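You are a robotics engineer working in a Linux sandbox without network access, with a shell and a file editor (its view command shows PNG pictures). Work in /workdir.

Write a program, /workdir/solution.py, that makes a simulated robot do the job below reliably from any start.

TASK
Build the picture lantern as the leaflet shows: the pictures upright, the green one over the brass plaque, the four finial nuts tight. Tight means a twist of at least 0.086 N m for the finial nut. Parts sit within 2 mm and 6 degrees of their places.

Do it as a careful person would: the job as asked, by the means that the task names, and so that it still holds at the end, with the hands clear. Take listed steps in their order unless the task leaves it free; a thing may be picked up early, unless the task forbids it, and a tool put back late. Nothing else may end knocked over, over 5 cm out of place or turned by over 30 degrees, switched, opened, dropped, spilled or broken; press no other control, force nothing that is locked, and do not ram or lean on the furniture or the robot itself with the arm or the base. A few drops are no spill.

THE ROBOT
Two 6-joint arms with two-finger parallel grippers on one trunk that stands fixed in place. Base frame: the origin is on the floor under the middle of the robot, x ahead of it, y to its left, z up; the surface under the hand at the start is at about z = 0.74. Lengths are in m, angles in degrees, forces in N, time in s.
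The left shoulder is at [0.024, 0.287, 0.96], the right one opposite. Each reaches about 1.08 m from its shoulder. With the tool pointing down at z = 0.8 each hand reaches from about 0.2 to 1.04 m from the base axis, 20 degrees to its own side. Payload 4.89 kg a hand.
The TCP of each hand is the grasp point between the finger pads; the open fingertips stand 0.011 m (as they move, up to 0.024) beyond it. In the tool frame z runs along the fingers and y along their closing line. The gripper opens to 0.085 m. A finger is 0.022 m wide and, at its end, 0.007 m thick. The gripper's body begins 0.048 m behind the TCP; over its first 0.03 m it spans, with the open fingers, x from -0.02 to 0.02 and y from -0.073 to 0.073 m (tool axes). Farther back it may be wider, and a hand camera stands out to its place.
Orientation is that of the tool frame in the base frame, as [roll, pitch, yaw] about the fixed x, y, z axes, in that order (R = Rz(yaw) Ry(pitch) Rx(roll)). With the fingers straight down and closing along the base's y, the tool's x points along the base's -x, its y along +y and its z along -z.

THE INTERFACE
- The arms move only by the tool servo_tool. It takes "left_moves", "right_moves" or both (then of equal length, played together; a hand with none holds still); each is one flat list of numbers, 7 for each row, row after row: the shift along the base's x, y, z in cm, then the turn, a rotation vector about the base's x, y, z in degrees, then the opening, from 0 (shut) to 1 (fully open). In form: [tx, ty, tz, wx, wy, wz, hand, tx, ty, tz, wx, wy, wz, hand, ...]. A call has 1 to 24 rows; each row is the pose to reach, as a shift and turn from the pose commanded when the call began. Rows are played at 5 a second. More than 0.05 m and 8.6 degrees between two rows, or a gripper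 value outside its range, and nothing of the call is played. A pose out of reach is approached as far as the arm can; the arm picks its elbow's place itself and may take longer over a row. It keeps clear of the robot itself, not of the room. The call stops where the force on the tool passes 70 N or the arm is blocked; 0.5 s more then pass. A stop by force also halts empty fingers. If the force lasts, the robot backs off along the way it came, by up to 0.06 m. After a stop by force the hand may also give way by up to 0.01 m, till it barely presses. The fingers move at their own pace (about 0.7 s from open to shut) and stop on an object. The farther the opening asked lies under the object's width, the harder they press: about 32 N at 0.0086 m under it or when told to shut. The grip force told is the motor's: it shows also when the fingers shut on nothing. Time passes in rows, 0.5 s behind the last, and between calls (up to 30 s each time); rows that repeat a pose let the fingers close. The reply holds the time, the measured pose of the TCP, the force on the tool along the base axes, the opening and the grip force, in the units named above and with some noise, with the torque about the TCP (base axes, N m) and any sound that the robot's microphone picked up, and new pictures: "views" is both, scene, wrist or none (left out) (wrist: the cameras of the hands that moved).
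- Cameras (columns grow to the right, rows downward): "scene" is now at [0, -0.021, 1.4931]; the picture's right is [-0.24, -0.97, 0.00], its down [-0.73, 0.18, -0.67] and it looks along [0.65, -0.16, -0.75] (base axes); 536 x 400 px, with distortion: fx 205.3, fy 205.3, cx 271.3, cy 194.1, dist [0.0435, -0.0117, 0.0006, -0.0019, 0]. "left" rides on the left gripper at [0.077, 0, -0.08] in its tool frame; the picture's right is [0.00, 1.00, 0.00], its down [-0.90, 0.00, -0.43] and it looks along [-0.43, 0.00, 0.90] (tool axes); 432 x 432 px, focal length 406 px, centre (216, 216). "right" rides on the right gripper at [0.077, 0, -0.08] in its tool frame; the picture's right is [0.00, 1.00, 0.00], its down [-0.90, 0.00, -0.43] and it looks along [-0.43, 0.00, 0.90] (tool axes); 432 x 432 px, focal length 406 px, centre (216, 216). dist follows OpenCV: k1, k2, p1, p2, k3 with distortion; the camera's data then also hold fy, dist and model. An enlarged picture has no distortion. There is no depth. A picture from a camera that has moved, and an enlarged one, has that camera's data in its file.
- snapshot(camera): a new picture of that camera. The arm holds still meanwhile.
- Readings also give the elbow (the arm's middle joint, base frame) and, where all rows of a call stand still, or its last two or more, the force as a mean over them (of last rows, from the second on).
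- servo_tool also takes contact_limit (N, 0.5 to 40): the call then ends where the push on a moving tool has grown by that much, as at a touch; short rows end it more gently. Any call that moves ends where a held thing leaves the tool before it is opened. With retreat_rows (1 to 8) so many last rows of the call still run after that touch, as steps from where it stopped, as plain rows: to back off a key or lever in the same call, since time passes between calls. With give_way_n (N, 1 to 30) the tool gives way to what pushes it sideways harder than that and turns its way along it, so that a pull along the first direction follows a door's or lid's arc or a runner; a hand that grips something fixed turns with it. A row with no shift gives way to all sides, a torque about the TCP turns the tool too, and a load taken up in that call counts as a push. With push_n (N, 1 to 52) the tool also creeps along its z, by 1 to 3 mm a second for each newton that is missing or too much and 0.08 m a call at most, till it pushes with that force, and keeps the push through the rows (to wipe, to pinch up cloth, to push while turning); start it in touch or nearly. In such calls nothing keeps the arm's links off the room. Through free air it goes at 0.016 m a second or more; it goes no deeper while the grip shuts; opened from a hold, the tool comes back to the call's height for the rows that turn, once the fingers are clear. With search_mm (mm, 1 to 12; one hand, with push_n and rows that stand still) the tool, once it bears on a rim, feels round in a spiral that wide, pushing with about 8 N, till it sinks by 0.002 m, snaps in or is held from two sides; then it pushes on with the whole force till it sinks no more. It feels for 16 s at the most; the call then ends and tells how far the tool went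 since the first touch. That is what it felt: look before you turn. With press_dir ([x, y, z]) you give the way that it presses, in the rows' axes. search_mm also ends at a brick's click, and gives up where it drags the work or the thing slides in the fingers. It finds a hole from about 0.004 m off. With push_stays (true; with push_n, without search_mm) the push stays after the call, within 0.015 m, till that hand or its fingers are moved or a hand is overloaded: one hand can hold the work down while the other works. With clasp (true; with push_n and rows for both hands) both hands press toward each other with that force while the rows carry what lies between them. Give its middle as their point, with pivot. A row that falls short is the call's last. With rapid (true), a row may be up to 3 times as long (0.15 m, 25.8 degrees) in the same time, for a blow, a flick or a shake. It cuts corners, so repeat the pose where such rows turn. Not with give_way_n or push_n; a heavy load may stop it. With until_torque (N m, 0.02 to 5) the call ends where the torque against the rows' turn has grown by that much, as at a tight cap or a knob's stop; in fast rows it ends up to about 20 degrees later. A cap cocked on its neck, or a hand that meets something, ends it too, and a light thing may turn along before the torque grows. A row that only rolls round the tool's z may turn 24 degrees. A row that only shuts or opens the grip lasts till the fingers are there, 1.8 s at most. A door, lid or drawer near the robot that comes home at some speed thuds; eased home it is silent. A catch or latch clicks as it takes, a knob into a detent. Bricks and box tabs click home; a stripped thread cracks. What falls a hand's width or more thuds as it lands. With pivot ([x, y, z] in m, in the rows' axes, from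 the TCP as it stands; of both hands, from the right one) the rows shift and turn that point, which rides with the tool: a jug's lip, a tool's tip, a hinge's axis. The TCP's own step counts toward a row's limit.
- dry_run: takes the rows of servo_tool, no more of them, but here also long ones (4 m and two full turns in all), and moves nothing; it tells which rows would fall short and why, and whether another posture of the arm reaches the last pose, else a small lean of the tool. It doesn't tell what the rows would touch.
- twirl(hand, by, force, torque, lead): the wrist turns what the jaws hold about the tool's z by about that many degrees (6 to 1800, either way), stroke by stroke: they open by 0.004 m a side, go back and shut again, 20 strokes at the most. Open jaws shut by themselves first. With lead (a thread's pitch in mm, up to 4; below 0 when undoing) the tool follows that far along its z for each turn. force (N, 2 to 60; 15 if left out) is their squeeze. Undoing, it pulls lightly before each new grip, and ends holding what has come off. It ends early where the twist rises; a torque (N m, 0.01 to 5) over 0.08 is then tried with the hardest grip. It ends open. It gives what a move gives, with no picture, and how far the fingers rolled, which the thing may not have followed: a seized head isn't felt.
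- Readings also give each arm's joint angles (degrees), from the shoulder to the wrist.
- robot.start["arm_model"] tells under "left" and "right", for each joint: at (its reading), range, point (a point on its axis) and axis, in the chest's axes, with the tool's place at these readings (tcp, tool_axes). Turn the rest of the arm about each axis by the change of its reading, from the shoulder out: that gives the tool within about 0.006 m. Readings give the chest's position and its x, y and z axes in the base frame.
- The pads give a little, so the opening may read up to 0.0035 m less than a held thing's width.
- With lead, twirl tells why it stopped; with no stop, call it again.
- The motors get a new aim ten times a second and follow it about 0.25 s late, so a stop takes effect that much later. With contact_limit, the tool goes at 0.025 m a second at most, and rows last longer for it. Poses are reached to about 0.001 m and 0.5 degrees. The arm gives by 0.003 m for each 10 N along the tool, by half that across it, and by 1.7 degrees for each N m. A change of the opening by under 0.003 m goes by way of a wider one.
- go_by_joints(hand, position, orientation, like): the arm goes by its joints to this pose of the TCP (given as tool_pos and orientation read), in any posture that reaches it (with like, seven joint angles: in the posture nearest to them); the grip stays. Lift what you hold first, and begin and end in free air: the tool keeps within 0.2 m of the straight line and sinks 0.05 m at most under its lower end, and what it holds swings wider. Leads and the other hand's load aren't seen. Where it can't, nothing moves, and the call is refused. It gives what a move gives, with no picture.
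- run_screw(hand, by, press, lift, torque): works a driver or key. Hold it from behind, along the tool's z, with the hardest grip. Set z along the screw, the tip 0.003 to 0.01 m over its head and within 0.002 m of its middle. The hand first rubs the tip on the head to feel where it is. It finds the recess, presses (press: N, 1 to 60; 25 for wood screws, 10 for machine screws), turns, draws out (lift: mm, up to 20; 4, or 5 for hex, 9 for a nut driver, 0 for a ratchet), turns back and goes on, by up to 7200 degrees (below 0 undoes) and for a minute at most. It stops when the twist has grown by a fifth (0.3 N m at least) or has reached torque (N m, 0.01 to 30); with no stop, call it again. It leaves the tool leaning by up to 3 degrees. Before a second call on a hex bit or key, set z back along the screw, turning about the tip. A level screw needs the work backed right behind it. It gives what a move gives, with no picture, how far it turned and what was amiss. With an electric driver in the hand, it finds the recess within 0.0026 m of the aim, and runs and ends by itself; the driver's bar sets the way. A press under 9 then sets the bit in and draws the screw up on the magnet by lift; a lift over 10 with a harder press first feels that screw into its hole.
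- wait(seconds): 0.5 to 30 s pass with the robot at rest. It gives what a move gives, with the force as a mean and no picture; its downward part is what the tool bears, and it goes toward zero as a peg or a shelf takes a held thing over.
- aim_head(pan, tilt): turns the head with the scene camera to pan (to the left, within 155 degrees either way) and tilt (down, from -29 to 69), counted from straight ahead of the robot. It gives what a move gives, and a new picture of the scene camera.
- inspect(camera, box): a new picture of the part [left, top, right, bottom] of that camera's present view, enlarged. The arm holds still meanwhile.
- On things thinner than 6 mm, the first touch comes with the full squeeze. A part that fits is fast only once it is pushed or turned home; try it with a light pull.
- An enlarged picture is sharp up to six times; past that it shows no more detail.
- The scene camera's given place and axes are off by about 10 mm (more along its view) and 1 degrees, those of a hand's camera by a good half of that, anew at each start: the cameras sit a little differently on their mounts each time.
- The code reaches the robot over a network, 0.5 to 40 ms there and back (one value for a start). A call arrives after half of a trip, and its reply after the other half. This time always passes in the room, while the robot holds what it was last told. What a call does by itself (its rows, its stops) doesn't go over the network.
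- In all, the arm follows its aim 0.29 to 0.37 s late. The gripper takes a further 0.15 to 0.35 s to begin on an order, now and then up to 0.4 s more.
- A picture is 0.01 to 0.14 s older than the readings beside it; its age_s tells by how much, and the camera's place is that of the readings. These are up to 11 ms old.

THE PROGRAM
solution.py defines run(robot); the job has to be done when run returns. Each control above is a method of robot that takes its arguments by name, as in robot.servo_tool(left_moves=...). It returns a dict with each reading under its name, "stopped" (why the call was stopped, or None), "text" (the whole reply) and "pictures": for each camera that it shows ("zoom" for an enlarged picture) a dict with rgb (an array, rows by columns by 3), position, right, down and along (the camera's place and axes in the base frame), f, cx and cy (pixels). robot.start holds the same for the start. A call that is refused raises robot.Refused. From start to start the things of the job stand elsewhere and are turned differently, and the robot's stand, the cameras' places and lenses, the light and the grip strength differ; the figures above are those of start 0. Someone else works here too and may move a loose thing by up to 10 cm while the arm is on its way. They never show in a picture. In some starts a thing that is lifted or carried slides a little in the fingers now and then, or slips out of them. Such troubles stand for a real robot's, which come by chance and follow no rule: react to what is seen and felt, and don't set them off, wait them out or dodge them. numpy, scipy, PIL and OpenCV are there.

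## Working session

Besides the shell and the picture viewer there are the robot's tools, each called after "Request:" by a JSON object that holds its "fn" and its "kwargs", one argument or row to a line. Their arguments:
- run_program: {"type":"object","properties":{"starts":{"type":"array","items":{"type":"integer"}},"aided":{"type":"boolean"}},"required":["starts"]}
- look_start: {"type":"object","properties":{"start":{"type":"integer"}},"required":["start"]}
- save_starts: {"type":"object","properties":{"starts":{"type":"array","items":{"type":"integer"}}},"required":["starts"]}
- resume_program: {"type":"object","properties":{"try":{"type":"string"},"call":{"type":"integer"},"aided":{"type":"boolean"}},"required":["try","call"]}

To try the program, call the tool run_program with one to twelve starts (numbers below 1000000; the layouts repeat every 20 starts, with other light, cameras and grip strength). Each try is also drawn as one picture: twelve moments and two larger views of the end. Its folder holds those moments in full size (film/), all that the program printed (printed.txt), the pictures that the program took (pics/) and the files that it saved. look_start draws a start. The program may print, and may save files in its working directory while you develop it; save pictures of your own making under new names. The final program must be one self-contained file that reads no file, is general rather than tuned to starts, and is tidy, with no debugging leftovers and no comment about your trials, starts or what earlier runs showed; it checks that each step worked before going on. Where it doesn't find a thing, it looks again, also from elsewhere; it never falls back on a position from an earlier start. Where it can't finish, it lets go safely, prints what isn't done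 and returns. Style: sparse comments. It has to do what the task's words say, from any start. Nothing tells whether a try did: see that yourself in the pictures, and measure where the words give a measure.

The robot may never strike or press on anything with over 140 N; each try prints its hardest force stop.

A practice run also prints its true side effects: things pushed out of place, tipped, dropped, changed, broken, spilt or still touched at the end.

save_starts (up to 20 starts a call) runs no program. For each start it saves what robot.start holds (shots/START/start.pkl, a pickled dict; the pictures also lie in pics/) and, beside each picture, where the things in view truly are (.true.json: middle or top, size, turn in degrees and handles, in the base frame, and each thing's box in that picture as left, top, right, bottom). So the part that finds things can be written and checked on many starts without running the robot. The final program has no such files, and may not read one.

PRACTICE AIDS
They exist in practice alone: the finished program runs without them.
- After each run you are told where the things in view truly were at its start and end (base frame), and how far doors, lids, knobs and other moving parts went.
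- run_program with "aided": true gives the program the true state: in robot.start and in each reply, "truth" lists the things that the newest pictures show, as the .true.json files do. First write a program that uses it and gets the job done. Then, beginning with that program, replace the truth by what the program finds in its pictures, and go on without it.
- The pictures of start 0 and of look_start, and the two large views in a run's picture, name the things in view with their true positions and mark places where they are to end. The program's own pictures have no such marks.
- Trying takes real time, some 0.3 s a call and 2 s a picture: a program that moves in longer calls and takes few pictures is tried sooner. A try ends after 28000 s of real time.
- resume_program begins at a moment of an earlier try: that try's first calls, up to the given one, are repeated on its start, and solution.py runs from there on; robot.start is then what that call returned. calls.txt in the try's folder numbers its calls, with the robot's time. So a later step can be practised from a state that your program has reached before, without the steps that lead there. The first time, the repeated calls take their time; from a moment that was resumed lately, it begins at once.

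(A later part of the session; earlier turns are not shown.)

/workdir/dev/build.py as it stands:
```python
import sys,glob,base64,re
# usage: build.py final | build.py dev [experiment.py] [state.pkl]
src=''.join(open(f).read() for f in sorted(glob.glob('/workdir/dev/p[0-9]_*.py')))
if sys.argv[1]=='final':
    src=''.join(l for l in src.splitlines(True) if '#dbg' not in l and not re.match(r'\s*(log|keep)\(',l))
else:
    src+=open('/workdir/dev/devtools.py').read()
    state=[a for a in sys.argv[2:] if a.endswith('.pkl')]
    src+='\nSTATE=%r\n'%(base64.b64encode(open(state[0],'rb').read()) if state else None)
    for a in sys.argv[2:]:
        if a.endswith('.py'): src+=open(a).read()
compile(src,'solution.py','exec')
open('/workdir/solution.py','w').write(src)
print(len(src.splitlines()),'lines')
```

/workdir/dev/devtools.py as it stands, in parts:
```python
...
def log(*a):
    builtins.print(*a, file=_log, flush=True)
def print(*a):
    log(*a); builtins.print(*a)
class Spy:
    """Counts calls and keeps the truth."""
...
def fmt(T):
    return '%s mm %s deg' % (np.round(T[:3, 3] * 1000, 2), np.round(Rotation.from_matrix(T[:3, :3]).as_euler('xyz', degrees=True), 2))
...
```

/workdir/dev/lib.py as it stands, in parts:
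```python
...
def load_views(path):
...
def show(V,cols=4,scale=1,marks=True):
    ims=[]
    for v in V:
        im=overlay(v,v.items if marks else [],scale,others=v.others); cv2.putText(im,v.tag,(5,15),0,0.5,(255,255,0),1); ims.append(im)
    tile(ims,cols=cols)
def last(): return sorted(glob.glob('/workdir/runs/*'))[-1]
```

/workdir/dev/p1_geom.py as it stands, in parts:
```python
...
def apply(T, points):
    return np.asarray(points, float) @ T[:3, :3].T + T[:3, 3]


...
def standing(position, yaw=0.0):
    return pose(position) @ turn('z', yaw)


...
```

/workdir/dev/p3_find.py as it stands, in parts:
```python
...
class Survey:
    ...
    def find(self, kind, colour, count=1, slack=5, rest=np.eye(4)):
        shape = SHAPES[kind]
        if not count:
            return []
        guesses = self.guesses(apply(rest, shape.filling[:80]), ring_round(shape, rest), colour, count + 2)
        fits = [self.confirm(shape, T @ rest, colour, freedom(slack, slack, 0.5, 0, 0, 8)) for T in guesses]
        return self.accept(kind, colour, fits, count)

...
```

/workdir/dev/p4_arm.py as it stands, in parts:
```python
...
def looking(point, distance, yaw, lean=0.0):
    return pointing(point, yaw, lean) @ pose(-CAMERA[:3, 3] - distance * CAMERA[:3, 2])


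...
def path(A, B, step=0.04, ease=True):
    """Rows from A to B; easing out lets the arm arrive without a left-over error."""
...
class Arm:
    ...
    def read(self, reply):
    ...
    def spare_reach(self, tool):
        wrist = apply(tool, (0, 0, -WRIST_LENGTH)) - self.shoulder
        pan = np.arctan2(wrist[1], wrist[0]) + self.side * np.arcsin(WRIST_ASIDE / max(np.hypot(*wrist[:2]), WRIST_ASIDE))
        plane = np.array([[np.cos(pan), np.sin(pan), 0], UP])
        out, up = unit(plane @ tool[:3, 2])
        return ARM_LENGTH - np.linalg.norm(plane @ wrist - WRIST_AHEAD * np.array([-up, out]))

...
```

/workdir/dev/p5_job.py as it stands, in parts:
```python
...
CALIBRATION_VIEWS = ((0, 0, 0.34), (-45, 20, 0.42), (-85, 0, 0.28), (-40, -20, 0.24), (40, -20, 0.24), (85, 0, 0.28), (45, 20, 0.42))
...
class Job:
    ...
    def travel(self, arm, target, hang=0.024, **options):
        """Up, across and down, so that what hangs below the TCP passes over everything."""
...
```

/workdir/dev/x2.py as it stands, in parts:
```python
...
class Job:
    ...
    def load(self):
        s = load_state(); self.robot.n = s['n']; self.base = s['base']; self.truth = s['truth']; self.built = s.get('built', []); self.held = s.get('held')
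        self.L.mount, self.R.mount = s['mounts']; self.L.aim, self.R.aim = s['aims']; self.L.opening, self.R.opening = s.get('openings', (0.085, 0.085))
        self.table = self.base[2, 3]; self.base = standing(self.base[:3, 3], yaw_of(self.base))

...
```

```bash
cd /workdir && grep -v "^   base by\|^calib" runs/018_start109/log.txt | awk '/PLAN roof/{f=1} f' | cut -c1-520; ls runs/018_start109
```

```text
PLAN roof right cost 0.22 headings 6 -20 lean 0 call 278 518.1
   spot roof [-0.28  0.25  0.07] mm [-0.   -0.    0.08] deg 0.85 461
   settle [0.36] miss [ 0.349  0.105 -0.447] angle 0.29
   spot roof [-0.24 -0.43  0.01] mm [-0.   -0.   -0.03] deg 0.82 443
   gripped 0.0185 [-0.86  0.1   5.38] [-0.47  0.15 -2.55] mm [ 0.1  -0.3  -0.04] deg
   held change [-0.13 -0.91 -0.1 ] mm [-0.13 -0.    0.3 ] deg 0.77 648
   settle [0.19] miss [ 0.097  0.163 -0.3  ] angle 0.31
   [294] servo_tool: stopped in row 15 (right hand): touch
   touch [-0.6   0.08 -0.39] mm [-0.07  0.    0.27] deg [-0.2  0.7  0.6]
   placed [-0.19 -0.48  0.72] mm [0.04 0.01 0.42] deg 0.67 740
== saved built11 at call 299 time 553.3
PLAN nut left cost 2.59 headings 3 -19 lean 0 call 299 553.3
   spot nut [-0.22  0.49  0.15] mm [ 0. -0.  0.] deg 0.59 150
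   settle [0.83, 0.62, 0.26] miss [ 0.159 -0.21  -0.347] angle 0.12
   spot nut [0.49 0.34 0.18] mm [-0. -0.  0.] deg 0.46 206
   gripped 0.0178 [ 0.09  0.1  -0.01] [-0.25  0.2   0.25] mm [-0.1  -0.    0.06] deg
   held change [-0.3  -0.69 -1.22] mm [-0.36  0.23  0.06] deg 0.68 39
   settle [0.54, 0.31] miss [0.067 0.301 0.029] angle 0.23
   [318] servo_tool: stopped in row 6 (left hand): touch
   touch [ 0.05 -0.85  3.96] mm [0.04 0.23 0.  ] deg [0.5 0.8 1.1]
   [319] twirl: fingers rolled: 1050.0 | strokes: 7
   twirl [ 1.55  1.34 28.84] mm [180.    -0.4   28.88] deg [0.08 0.2  0.17] [0.02 0.05 0.01] 653.7
   [321] twirl: fingers rolled: 900.0 | strokes: 6
   twirl [ 1.26  1.56 27.34] mm [179.7    0.5   28.88] deg [0.   0.12 0.05] [-0.04 -0.02 -0.01] 714.4
   [323] twirl: fingers rolled: 229.0 | strokes: 4 | stopped: the twist at the wrist rose to the torque asked for
   twirl [ 1.71  1.5  26.54] mm [-179.8     0.1  -147.02] deg [-0.06  0.17  0.26] [-0.01 -0.01  0.  ] 748.2
   placed [-0.    0.36 -0.52] mm [-0.14 -0.2   0.13] deg 0.81 55
== saved built12 at call 329 time 753.8
PLAN nut left cost 2.63 headings 10 -20 lean 0 call 329 753.8
   spot nut [0.09 0.15 0.15] mm [-0.  0. -0.] deg 0.62 151
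   settle [0.15] miss [ 0.068 -0.132  0.099] angle 0.25
   spot nut [-0.37 -0.34  0.21] mm [ 0. -0.  0.] deg 0.55 217
   gripped 0.0179 [ 0.09 -0.08  0.11] [ 0.13  0.26 -0.3 ] mm [-0.2   0.1  -0.11] deg
   held change [-0.51  0.05  0.3 ] mm [ 0.26  0.4  -0.13] deg 0.68 52
   settle [0.38, 0.31] miss [-0.252  0.18  -0.136] angle 0.06
   [345] servo_tool: stopped in row 4 (left hand): touch
   touch [-0.63 -0.12  5.02] mm [ 0.1  -0.11  0.  ] deg [0.1 0.6 0.5]
   [346] twirl: fingers rolled: 1050.0 | strokes: 7
   twirl [-0.64  0.19 31.14] mm [179.7   -0.4   29.55] deg [-0.4   0.32 -0.22] [-0.02 -0.01 -0.01] 847.3
   [348] twirl: fingers rolled: 900.0 | strokes: 6
   twirl [-1.18  1.7  30.14] mm [179.5    0.4   29.25] deg [ 0.12  0.05 -0.15] [ 0.03  0.01 -0.02] 907.4
   [350] twirl: fingers rolled: 203.0 | strokes: 4 | stopped: the twist at the wrist rose to the torque asked for
   twirl [-1.59  1.65 30.04] mm [-179.4     0.4   162.55] deg [0.13 0.2  0.03] [-0.01  0.01 -0.03] 940.5
   placed [ 0.05  0.26 -0.06] mm [-0.09  0.21 -0.09] deg 0.91 66
== saved built13 at call 356 time 945.7
PLAN nut left cost 2.62 headings 10 -20 lean 0 call 356 945.7
   spot nut [-0.19  0.9   0.1 ] mm [ 0. -0. -0.] deg 0.65 151
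   settle [0.38] miss [-0.255  0.286 -0.015] angle 0.17
   spot nut [0.27 0.15 0.  ] mm [ 0.  0. -0.] deg 0.57 217
   gripped 0.0171 [-0.09  0.02 -0.06] [-0.17 -0.52  0.09] mm [-0.2  -0.    0.14] deg
   held change [0.57 0.53 0.66] mm [0.09 1.3  0.1 ] deg 0.71 53
   settle [0.45, 0.45, 0.51, 0.66, 0.8, 0.61, 0.26] miss [ 0.12  -0.236 -0.203] angle 0.24
   [377] servo_tool: stopped in row 4 (left hand): touch
   touch [ 0.91 -0.19  5.75] mm [ 0.06  0.19 -0.  ] deg [0.4 0.  0.9]
   [378] twirl: fingers rolled: 1060.0 | strokes: 7
   twirl [-0.54 -0.1  30.14] mm [-179.1     0.2    19.98] deg [ 0.03 -0.07 -0.1 ] [ 0.01 -0.01  0.02] 1046.4
   [380] twirl: fingers rolled: 900.0 | strokes: 6
   twirl [-1.47  0.42 28.94] mm [-179.7    -0.2    19.88] deg [-0.07  0.12 -0.07] [-0.04 -0.01  0.03] 1107.5
   [382] twirl: fingers rolled: 203.0 | strokes: 4 | stopped: the twist at the wrist rose to the torque asked for
   twirl [-1.69  0.45 28.94] mm [179.6   -0.2  161.48] deg [ 0.09  0.01 -0.13] [0.03 0.03 0.  ] 1140.5
   placed [-0.03  0.02  0.19] mm [-0.1   0.12 -0.37] deg 0.94 72
== saved built14 at call 388 time 1146.5
PLAN nut left cost 2.64 headings -11 -20 lean 0 call 388 1146.5
   spot nut [-0.2   0.5   0.15] mm [ 0. -0. -0.] deg 0.65 150
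   settle [0.63, 0.41] miss [-0.383  0.134  0.279] angle 0.2
   spot nut [0.42 0.26 0.09] mm [ 0. -0. -0.] deg 0.58 212
   gripped 0.0179 [ 0.09 -0.1   0.08] [-0.32 -0.17 -0.12] mm [ 0.   -0.1  -0.17] deg
   held change [-0.8  -0.83 -1.7 ] mm [ 0.65 -0.47 -0.02] deg 0.86 38
   settle [0.29] miss [ 0.132  0.256 -0.532] angle 0.23
   [404] servo_tool: stopped in row 7 (left hand): touch
   touch [-0.79 -0.73  3.65] mm [-0.29  0.31 -0.  ] deg [0.  0.  0.5]
   [405] twirl: fingers rolled: 1060.0 | strokes: 7
   twirl [-0.02  0.63 29.74] mm [178.9   -0.4   19.81] deg [ 0.11 -0.12 -0.3 ] [0.01 0.03 0.  ] 1239.7
   [407] twirl: fingers rolled: 900.0 | strokes: 6
   twirl [ 1.85 -0.71 28.54] mm [179.5    0.1   19.71] deg [-0.02  0.06  0.07] [0.02 0.02 0.01] 1300.3
   [409] twirl: fingers rolled: 203.0 | strokes: 4 | stopped: the twist at the wrist rose to the torque asked for
   twirl [ 0.74 -0.59 27.84] mm [-179.4     0.5   168.61] deg [-0.04  0.06 -0.02] [-0.01  0.02  0.01] 1333.5
   placed [-0.17  0.03 -0.06] mm [-0.2  -0.11  0.01] deg 0.77 47
== saved built15 at call 415 time 1339.5
TRUTH base [0.552, 0.022, 0.799] y-21 t0; light [0.552, 0.023, 0.774] y30 t0; tube [0.552, 0.022, 0.79] y60 t0; post [0.501, 0.0, 0.8] y158 t0; post [0.576, -0.029, 0.8] y-111 t0; post [0.529, 0.074, 0.8] y159 t0; post [0.604, 0.046, 0.8] y159 t0; green panel [0.538, -0.015, 0.801] y-21 t0; yellow panel [0.59, 0.008, 0.801] y69 t0; orange panel [0.567, 0.06, 0.801] y-21 t0; blue panel [0.515, 0.037, 0.801] y69 t0; roof [0.552, 0.023, 0.864] y69 t0; nut [0.575, -0.029, 0.862] y-77 t0; nut [0.529, 0.075, 0.862] y-97 
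calls.txt
film
film.png
log.txt
pics
printed.txt
solution.py
state_built1.pkl
state_built10.pkl
state_built11.pkl
state_built12.pkl
state_built13.pkl
state_built14.pkl
state_built15.pkl
state_built2.pkl
state_built3.pkl
state_built4.pkl
state_built5.pkl
state_built6.pkl
state_built7.pkl
state_built8.pkl
state_built9.pkl
state_ready.pkl
views.pkl
```

```bash
cd /workdir && cat runs/018_start104/log.txt | cut -c1-300; cat runs/018_start104/printed.txt | tail -20; cat runs/018_start104/calls.txt | cut -c1-200 | tail -32
```

```text
find lantern [0.16, 0.71, 0.1, 0.23]
plaque [0.187 0.    0.    0.   ] [164.  44.  91. 175.]
calib left 0 0.86 570
calib left -45 0.88 704
calib left -85 0.87 569
calib left -40 0.89 686
calib left 40 0.88 628
calib left 85 0.88 577
calib left 45 0.9 733
mount left [-5.15  1.06  1.04] mm [ 0.32  0.04 -0.61] deg base [731.75 134.75 740.36] mm [  0.05  -0.01 -33.39] deg 0.86
calib right 0 0.88 576
!! travel right True [-77.33  -7.43   3.13] mm [-6.73  9.35 -4.58] deg
calib right -45 0.87 797
!! travel right True [  29.59 -177.77  -51.74] mm [-29.87 -18.01 -29.2 ] deg
calib right -85 0.87 795
!! travel right True [197.13  12.97  45.8 ] mm [  0.15 -46.2   -1.63] deg
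calib right -40 0.85 789
!! travel right True [ -3.43 203.21   8.48] mm [ -0.2 -36.2  78.6] deg
calib right 40 0.86 791
!! REFUSED 47 servo_tool row 1 steps farther than a row can; nothing moved
    self.travel(arm, next((T for T in places if arm.spare_reach(T) > 0.01), places[-1]))
    ~~~~~~~~~~~^^^^^^^^^^^^^^^^^^^^^^^^^^^^^^^^^^^^^^^^^^^^^^^^^^^^^^^^^^^^^^^^^^^^^^^^^
  File "solution.py", line 880, in travel
    done = arm.go(*corners, target, **options)
  File "solution.py", line 748, in go
    return self.play(rows + rows[-1:], **options)
           ~~~~~~~~~^^^^^^^^^^^^^^^^^^^^^^^^^^^^^
  File "solution.py", line 738, in play
    reply = self.call('servo_tool', **self.rows(batch), **options)
  File "solution.py", line 721, in call
    reply = getattr(self.robot, control)(**arguments)
  File "solution.py", line 1330, in g
    try: r = f(**k)
             ~^^^^^
           ~~~~~~~~~~~~^^
Refused: row 1 steps farther than a row can; nothing moved
15 22.4 s snapshot
16 25.1 s servo_tool
17 25.1 s snapshot
18 28.2 s servo_tool
19 28.2 s snapshot
20 30.8 s servo_tool
21 36.2 s servo_tool
22 36.3 s inspect
23 39.6 s servo_tool
24 39.6 s inspect
25 42.6 s servo_tool
26 42.7 s inspect
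27 46.0 s servo_tool
28 46.0 s inspect
29 50.1 s servo_tool
30 50.1 s inspect
31 53.4 s servo_tool
32 53.4 s inspect
33 56.5 s servo_tool
34 56.5 s inspect
35 60.4 s servo_tool
36 64.9 s servo_tool
37 65.0 s inspect
38 67.8 s servo_tool
39 67.9 s inspect
40 68.9 s servo_tool
41 69.0 s inspect
42 70.4 s servo_tool
43 70.5 s inspect
44 71.5 s servo_tool
45 71.5 s inspect
46 72.6 s servo_tool
```

```bash
cd /workdir && cat runs/018_start103/log.txt | cut -c1-250 | head -90; tail -5 runs/018_start109/printed.txt; grep -v "^   base by\|^calib" runs/018_start102/log.txt | grep "twirl\|!!\|placed" | cut -c1-170
```

```text
find lantern [0.34, 0.13, 0.16, 0.18]
find lantern [0.36, 0.18, 0.22, 0.15]
find lantern [0.5, 0.17, 0.22, 0.17]
plaque [0. 0. 0. 0.] [232.  69. 201. 336.]
calib left 0 0.87 717
calib left -45 0.84 688
calib left -85 0.84 702
calib left -40 0.83 574
calib left 40 0.84 564
calib left 85 0.85 709
calib left 45 0.86 689
mount left [ 0.56 -3.05  0.58] mm [-0.54 -0.4   0.  ] deg base [688.85 -13.22 740.3 ] mm [ 0.08  0.07 -1.81] deg 0.72
calib right 0 0.91 700
calib right -45 0.91 667
calib right -85 0.9 669
calib right -40 0.89 536
calib right 40 0.89 533
calib right 85 0.91 681
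calib right 45 0.92 667
mount right [ -5.3   -9.72 -13.6 ] mm [0.14 0.57 0.6 ] deg base [688.78 -13.16 739.95] mm [ 0.1   0.08 -1.69] deg 0.84
plaque [0.    0.098 0.    0.   ] [428. 116. 385. 678.]
find lantern [0.38, 0.15, 0.19, 0.17, 0.39]
Stopped: the base and its plaque were not found.
TRUTH base [0.69, -0.014, 0.799] y88 t0; light [0.536, -0.03, 0.758] y-147 t0; tube [0.649, -0.371, 0.77] y-135 t0; post [0.839, -0.255, 0.792] y-100 t0; post [0.831, -0.299, 0.792] y-100 t0; post [0.823, -0.343, 0.792] y-100 t0; post [0.815, -0.388,
Not done: light, tube, post, post, post, post, blue panel, orange panel, yellow panel, green panel, roof, nut, nut, nut, nut
!! travel left True [12.71  3.16  4.08] mm [-14.12  -0.3   43.79] deg
   placed [ 0.29 -0.28  0.45] mm [-0.03 -0.01  0.57] deg 0.69 207
   placed [ 0.51 -0.06 -0.1 ] mm [ 0.15 -0.06 -0.71] deg 0.85 353
   placed [-0.42  0.38 -0.3 ] mm [ 0.02 -0.04  0.42] deg 0.81 551
   placed [ 0.22 -0.62 -0.23] mm [-0.12  0.04  1.01] deg 0.83 620
   placed [ 0.27 -0.2  -0.85] mm [-0.3  -0.04 -1.44] deg 0.76 434
   placed [-0.24  0.15 -0.5 ] mm [-0.02 -0.07  0.81] deg 0.79 609
   placed [ 0.   -0.07  0.05] mm [-0.1  -0.12 -0.22] deg 0.97 132
   placed [-0.   -0.39 -0.26] mm [ 0.06 -0.08 -0.06] deg 0.88 82
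   placed [0.77 0.48 0.06] mm [ 0.05 -0.05 -0.2 ] deg 0.99 144
   placed [0.   0.18 0.01] mm [ 0.09 -0.02 -0.53] deg 0.98 108
   placed [0.28 0.14 0.5 ] mm [0.03 0.09 0.18] deg 0.67 714
   [312] twirl: fingers rolled: 1030.0 | strokes: 7
   twirl [-1.04 -1.41 28.41] mm [178.7  -1.3 140.1] deg [ 0.14 -0.14  0.12] [-0.02  0.   -0.01] 650.7
   [314] twirl: fingers rolled: 900.0 | strokes: 6
   twirl [-1.52  0.55 26.61] mm [179.2  -0.7 139.5] deg [-0.91  0.18  0.03] [-0.02  0.01  0.05] 712.6
   [316] twirl: fingers rolled: 228.0 | strokes: 4 | stopped: the twist at the wrist rose to the torque asked for
   twirl [-1.45  0.47 25.61] mm [-179.3    1.1  -44.6] deg [-0.01  0.06 -0.11] [0.04 0.01 0.  ] 747.2
   placed [-0.02 -0.2  -0.24] mm [ 0.31  0.08 -0.12] deg 0.72 57
   [338] twirl: fingers rolled: 1030.0 | strokes: 7
   twirl [-0.57  0.78 30.21] mm [-179.4    -0.3   139.87] deg [ 0.09  0.09 -0.09] [-0.02  0.02  0.  ] 844.4
   [340] twirl: fingers rolled: 900.0 | strokes: 6
   twirl [-1.02 -0.39 29.01] mm [-179.9    -0.4   139.87] deg [ 0.01  0.01 -0.12] [0.03 0.02 0.03] 905.2
   [342] twirl: fingers rolled: 228.0 | strokes: 4 | stopped: the twist at the wrist rose to the torque asked for
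   twirl [-1.25 -0.58 29.41] mm [179.9    0.1  -45.53] deg [-0.05  0.25  0.  ] [ 0.    0.01 -0.04] 939.5
   placed [ 0.03 -0.19 -0.49] mm [ 0.02 -0.17  0.11] deg 0.78 60
   [371] twirl: fingers rolled: 990.0 | strokes: 7
   twirl [ 0.49  0.5  30.31] mm [-179.1    -0.3   179.33] deg [-0.02  0.04 -0.15] [0.   0.05 0.  ] 1049.7
   [373] twirl: fingers rolled: 900.0 | strokes: 6
   twirl [ 1.12  0.38 28.51] mm [-179.1    -0.7   179.53] deg [ 0.02 -0.14 -0.21] [-0.02  0.03  0.03] 1111.1
   [375] twirl: fingers rolled: 280.0 | strokes: 4 | stopped: the twist at the wrist rose to the torque asked for
   twirl [ 1.76  0.4  28.61] mm [179.     0.2  -50.37] deg [-0.15  0.03 -0.03] [-0.01 -0.02 -0.01] 1146.2
   placed [-0.17  0.1  -0.26] mm [-0.09 -0.17  0.14] deg 0.86 51
   [398] twirl: fingers rolled: 1030.0 | strokes: 7
   twirl [ 0.36 -1.32 29.91] mm [179.7    0.3  140.45] deg [-0.1  -0.08  0.17] [-0.01 -0.01 -0.01] 1247.5
   [400] twirl: fingers rolled: 900.0 | strokes: 6
   twirl [ 0.61 -1.76 27.91] mm [-179.8    -0.2   140.65] deg [ 0.03 -0.01 -0.07] [ 0.02 -0.02 -0.05] 1309.2
   [402] twirl: fingers rolled: 228.0 | strokes: 4 | stopped: the twist at the wrist rose to the torque asked for
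   twirl [ 0.72 -2.2  27.41] mm [180.    -0.4  -41.45] deg [ 0.    0.01 -0.2 ] [-0.03  0.    0.03] 1344.1
   placed [-0.11 -0.22 -0.11] mm [-0.56 -0.23 -0.26] deg 0.85 70
```

View /workdir/runs/018_start104/film.png

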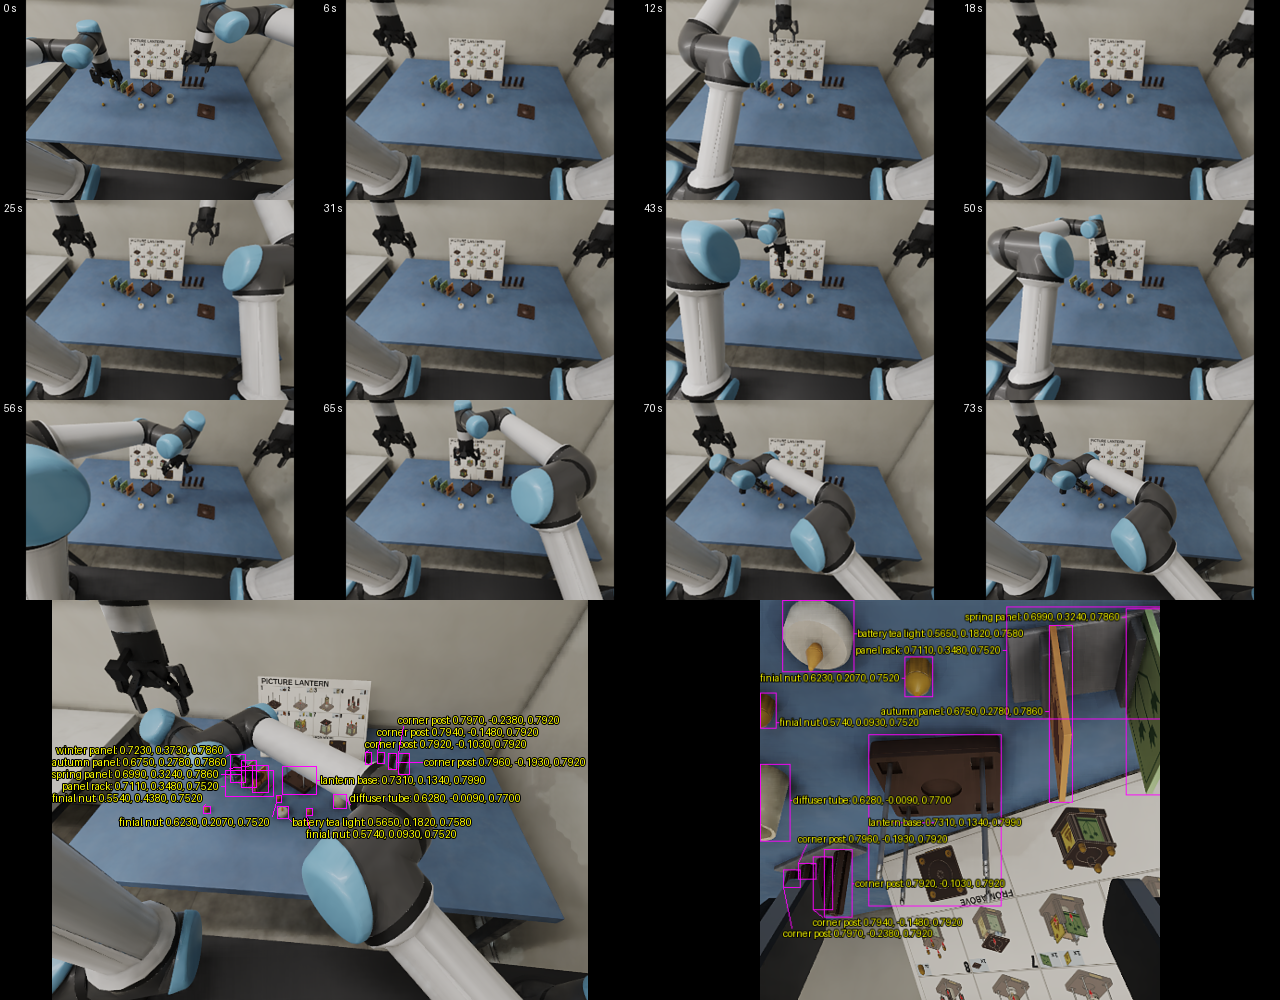

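```bash
cd /workdir && cat > tmp/e1.py <<'EOF'

def run(robot):
    robot = Spy(robot); job = Job(robot)
    job.base = standing((0.73175, 0.13475, 0.74036), -33.39)
    arm = job.arms[1]
    def tell(): log(robot.last['text'][robot.last['text'].find('head pan'):][:900], arm.joints, arm.tool[:3,3], arm.other.tool[:3,3])
    for yaw, lean, distance in CALIBRATION_VIEWS[1:5]:
        places = [looking(apply(job.base, (0, 0, 0.055)), distance, yaw, lean + more) for more in (0, 10, 20, 30, 40)]
        T = next((T for T in places if arm.spare_reach(T) > 0.01), places[-1])
        log('target', fmt(T), arm.spare_reach(T))
        rows = path(arm.aim, T, 0.1)
        r = robot.dry_run(**arm.rows(rows)); log('DRY', {k: v for k, v in r.items() if k not in ('pictures', 'truth') and k not in robot.start or k == 'text'})
        try: job.travel(arm, T)
        except robot.Refused as e: log('refused', e)
        tell()
EOF
python3 dev/build.py dev tmp/e1.py
```

```text
1385 lines
```

Request:
{"fn": "resume_program", "kwargs": {
  "try": "018_start104",
  "call": 37,
  "aided": true
}}

```text
start 104: the program ran to its end; ended at 71 s after 8 calls; force stops 0; side effects: none; picture: runs/019_start104/film.png
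truly, at the start (base frame, m): lantern base middle [0.731, 0.134, 0.799], turned -33.0 degrees; battery tea light middle [0.565, 0.182, 0.758], turned -35.0 degrees; diffuser tube middle [0.628, -0.009, 0.77], turned 56.0 degrees; corner post middle [0.792, -0.103, 0.792], turned -88.0 degrees; corner post middle [0.794, -0.148, 0.792], turned -88.0 degrees; corner post middle [0.796, -0.193, 0.792], turned -88.0 degrees; corner post middle [0.797, -0.238, 0.792], turned -88.0 degrees; spring panel middle [0.699, 0.324, 0.786], turned -27.0 degrees; summer panel middle [0.746, 0.417, 0.786], turned -27.0 degrees; autumn panel middle [0.675, 0.278, 0.786], turned -27.0 degrees; winter panel middle [0.723, 0.373, 0.786], turned -27.0 degrees; lantern roof middle [0.565, -0.252, 0.76], turned 169.0 degrees; finial nut middle [0.623, 0.207, 0.752], turned -118.0 degrees; finial nut middle [0.574, 0.093, 0.752], turned -17.0 degrees; finial nut middle [0.554, 0.438, 0.752], turned -121.0 degrees; panel rack middle [0.711, 0.348, 0.752], turned -117.0 degrees
truly, at the end (base frame, m): lantern base middle [0.731, 0.134, 0.799], turned -33.0 degrees; battery tea light middle [0.565, 0.182, 0.758], turned -35.0 degrees; diffuser tube middle [0.628, -0.009, 0.77], turned 56.0 degrees; corner post middle [0.792, -0.103, 0.792], turned -88.0 degrees; corner post middle [0.794, -0.148, 0.792], turned -88.0 degrees; corner post middle [0.796, -0.193, 0.792], turned -88.0 degrees; corner post middle [0.797, -0.238, 0.792], turned -88.0 degrees; spring panel middle [0.699, 0.324, 0.786], turned -27.0 degrees; summer panel middle [0.746, 0.417, 0.786], turned -27.0 degrees; autumn panel middle [0.675, 0.278, 0.786], turned -27.0 degrees; winter panel middle [0.723, 0.373,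 0.786], turned -27.0 degrees; finial nut middle [0.623, 0.207, 0.752], turned -118.0 degrees; finial nut middle [0.574, 0.093, 0.752], turned -17.0 degrees; finial nut middle [0.554, 0.438, 0.752], turned -121.0 degrees; panel rack middle [0.711, 0.348, 0.752], turned -117.0 degrees; leaflet middle [0.943, 0.114, 0.873], turned -89.0 degrees
```

```bash
cd /workdir && cut -c1-900 runs/019_start104/log.txt
```

```text
target [511.89 354.61 855.  ] mm [180.  60. 135.] deg -0.06193834561945977
DRY {'text': 'right hand would fall short: row 4, 5, 6, 7, 8 (row 4: joint 3 at its end (1 is at the shoulder); short by 0.026 m and 6.0 degrees; no clear posture reaches the last pose from here; it does with the tool turned by [22.0, 8.0, 18.0] degrees about the base axes)', 'right hand would fall short': 'row 4, 5, 6, 7, 8 (row 4: joint 3 at its end (1 is at the shoulder); short by 0.026 m and 6.0 degrees; no clear posture reaches the last pose from here; it does with the tool turned by [22.0, 8.0, 18.0] degrees about the base axes)'}
!! travel right True [-76.4   -6.43   4.32] mm [-6.81  9.25 -4.63] deg
head pan, tilt: [6.2, 47.8] [60.5, 78.1, 0.0, 5.9, 74.7, 139.9, 102.5] [0.537 0.32  0.919] [0.521 0.4   1.147]
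target [719.17 278.58 899.69] mm [180.  40.  95.] deg -0.17369890815291456
DRY {'text': 'right hand would fall short: row 1, 2, 3, 4, 5, 6, 7 (row 1: joint 3 at its end (1 is at the shoulder); short by 0.055 m and 14.0 degrees; no clear posture reaches the last pose from here)', 'right hand would fall short': 'row 1, 2, 3, 4, 5, 6, 7 (row 1: joint 3 at its end (1 is at the shoulder); short by 0.055 m and 14.0 degrees; no clear posture reaches the last pose from here)'}
!! travel right True [  30.68 -176.73  -51.08] mm [-30.16 -18.17 -29.49] deg
head pan, tilt: [6.2, 47.8] [60.4, 77.9, 0.0, 6.3, 74.9, 139.8, 102.3] [0.538 0.319 0.919] [0.521 0.4   1.147]
target [730.07 136.16 934.48] mm [180. -10. 140.] deg 0.015787297411685608
DRY {'text': 'right hand would fall short: row 2, 3, 4, 5, 6, 7, 8 (row 2: the arm would meet the other arm; short by 0.059 m and 14.0 degrees; another posture of the arm reaches the last pose)', 'right hand would fall short': 'row 2, 3, 4, 5, 6, 7, 8 (row 2: the arm would meet the other arm; short by 0.059 m and 14.0 degrees; another posture of the arm reaches the last pose)'}
!! travel right True [196.54  13.51  47.22] mm [  0.15 -46.    -1.63] deg
head pan, tilt: [6.2, 47.8] [53.6, 64.8, 0.0, 28.3, 91.8, 126.0, 92.5] [0.584 0.276 0.922] [0.521 0.4   1.147]
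target [711.59 117.83 931.98] mm [-180.    0. -140.] deg 0.050910811506333586
DRY {'text': 'right hand would fall short: row 1, 2, 3, 4, 5, 6, 7, 8, 9 (row 1: the arm would meet the other arm; short by 0.038 m and 16.0 degrees; another posture of the arm reaches the last pose)', 'right hand would fall short': 'row 1, 2, 3, 4, 5, 6, 7, 8, 9 (row 1: the arm would meet the other arm; short by 0.038 m and 16.0 degrees; another posture of the arm reaches the last pose)'}
!! travel right True [ -4.22 203.2    9.88] mm [ -0.2 -36.   78.6] deg
head pan, tilt: [6.2, 47.8] [53.6, 64.7, 0.0, 28.4, 91.9, 126.0, 92.5] [0.584 0.276 0.922] [0.521 0.4   1.147]
```

```bash
cd /workdir && python3 -c "
import pickle,numpy as np
np.set_printoptions(precision=3,suppress=True,linewidth=170)
s=pickle.load(open('shots/0/start.pkl','rb'))
for n in ('left','right'):
    m=s['arm_model'][n]
    for k,v in m.items(): print(n,k,np.array(v) if not isinstance(v,str) else v)
"; cat tmp/r.py; awk '/^==/{l=$2} /lantern base/{print l, $3,$4,$5}' tmp/layouts.txt | tr '\n' ';'
```

```text
left at [ 15.25   7.43   0.    97.31 104.74  90.    15.27]
left range [[-170.  170.]
 [ -95.  112.]
 [   0.    0.]
 [   2.  164.]
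 [ -66.  273.]
 [-170.  170.]
 [-175.  175.]]
left point [[0.06  0.42  0.   ]
 [0.024 0.287 0.   ]
 [0.024 0.287 0.   ]
 [0.111 0.399 0.421]
 [0.477 0.299 0.322]
 [0.444 0.177 0.322]
 [0.54  0.15  0.222]]
left axis [[ 0.     0.    -1.   ]
 [ 0.263  0.965  0.   ]
 [ 0.     0.     0.   ]
 [ 0.263  0.965  0.   ]
 [-0.263 -0.965  0.   ]
 [ 0.965 -0.263 -0.   ]
 [ 0.     0.     1.   ]]
left slides [False False False False False False False]
left tcp [0.54 0.15 0.08]
left tool_axes [[-1. -0.  0.]
 [-0.  1. -0.]
 [-0. -0. -1.]]
right at [ -4.88   9.81   0.   102.21 112.    90.02  -4.88]
right range [[-170.  170.]
 [ -95.  112.]
 [   0.    0.]
 [   2.  164.]
 [ -66.  273.]
 [-170.  170.]
 [-175.  175.]]
right point [[ 0.06  -0.42   0.   ]
 [ 0.072 -0.282  0.   ]
 [ 0.072 -0.282  0.   ]
 [ 0.133 -0.419  0.419]
 [ 0.495 -0.45   0.272]
 [ 0.506 -0.324  0.272]
 [ 0.605 -0.332  0.172]]
right axis [[ 0.     0.     1.   ]
 [ 0.085  0.996  0.   ]
 [ 0.     0.     0.   ]
 [ 0.085  0.996  0.   ]
 [-0.085 -0.996  0.   ]
 [-0.996  0.085  0.   ]
 [-0.    -0.    -1.   ]]
right slides [False False False False False False False]
right tcp [ 0.605 -0.332  0.03 ]
right tool_axes [[-1.  0.  0.]
 [ 0.  1. -0.]
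 [-0. -0. -1.]]
exec(open('/workdir/dev/lib.py').read())
import re
def spare(side,tool):
    wrist=apply(tool,(0,0,-0.242))-(0.06,side*0.42,0.96)
    pan=np.arctan2(wrist[1],wrist[0])+side*np.arcsin(0.131/np.hypot(*wrist[:2]))
    plane=np.array([[np.cos(pan),np.sin(pan),0],UP]); a=unit(plane@tool[:3,2])
    return 0.816-np.linalg.norm(plane@wrist-0.1*np.array([-a[1],a[0]]))
def eye(x, y, z, lean):
    T = pointing((0, 0, 0), 0, lean)
    return pose(np.array((x, y, z)) - (T @ CAMERA)[:3, 3]) @ T
print(spare(1,eye(0.68,0.14,1.25,-22)),spare(1,eye(0.68,0.42,1.25,-22)),spare(-1,eye(0.68,-0.14,1.25,-22)),spare(-1,eye(0.68,-0.42,1.25,-22)))
for s in (0,5,13):
    S=pickle.load(open('shots/%d/start.pkl'%s,'rb')); print(S['chest position'],[ (np.array(S['arm_model'][a]['point'])[[0]],np.linalg.norm(np.subtract(S['arm_model'][a]['point'][3],S['arm_model'][a]['point'][4]))) for a in('left','right')])
L=[];
for line in open('tmp/layouts.txt'):
    if line.startswith('=='): L.append([]); continue
    m=re.match(r'\s+(.*?) \[(.*?)\] \[.*?\] (\S+)',line); L[-1].append((m[1],np.array(eval(m[2])),float(m[3])))
for i,l in enumerate(L):
    b=[t for t in l if t[0]=='lantern base']
    if not b: print(i,'nobase'); continue
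    B=standing((*b[0][1][:2],0.74),b[0][2]); out=[]
    for side in (1,-1):
        out.append('%s posts %.0f panels %.0f |'%('L' if side>0 else 'R',1000*min(spare(side,pointing(apply(B,(*r*MM,0.215)),0)) for r in RODS),1000*min(spare(side,pointing(apply(B@turn('z',a),(0,-0.04,0.218)),0)) for a in (0,90,180,270))))
    P=[t[1] for t in l if 'panel' in t[0] and 'rack' not in t[0]]; Q=[t[1] for t in l if 'post' in t[0]]
    print(i,B[:2,3],*out,'rack L %.0f R %.0f'%tuple(1000*min([spare(sd,pointing((*p[:2],0.99),0)) for p in P]+[9]) for sd in(1,-1)),'board L %.0f R %.0f'%tuple(1000*min([spare(sd,pointing((*p[:2],0.99),0)) for p in Q]+[9]) for sd in(1,-1)))
0 [0.696, -0.139, 0.799];1 [0.501, 0.025, 0.799];2 [0.79, 0.007, 0.799];3 [0.69, -0.014, 0.799];4 [0.731, 0.134, 0.799];5 [0.74, -0.042, 0.799];6 [0.717, -0.027, 0.799];7 [0.611, 0.1, 0.799];8 [0.571, 0.008, 0.799];9 [0.551, 0.02, 0.799];10 [0.695, -0.007, 0.799];11 [0.616, 0.004, 0.799];12 [0.734, 0.041, 0.799];13 [0.713, 0.061, 0.799];14 [0.738, 0.042, 0.799];15 [0.699, 0.158, 0.799];16 [0.602, 0.118, 0.799];17 [0.65, 0.027, 0.799];18 [0.602, -0.049, 0.799];19 [0.459, 0.043, 0.799];
```

```bash
cd /workdir && nproc && cat > tmp/v1.py <<'EOF'
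exec(open('/workdir/dev/lib.py').read())
V=[v for v in load_views('runs/018_start103/views.pkl') if v.tag=='calib']
print(len(V))
show([V[i] for i in (0,2,3,4,5,9,10,12)],cols=4,scale=1,marks=False)
EOF
python3 tmp/v1.py
```

```text
2
14
```

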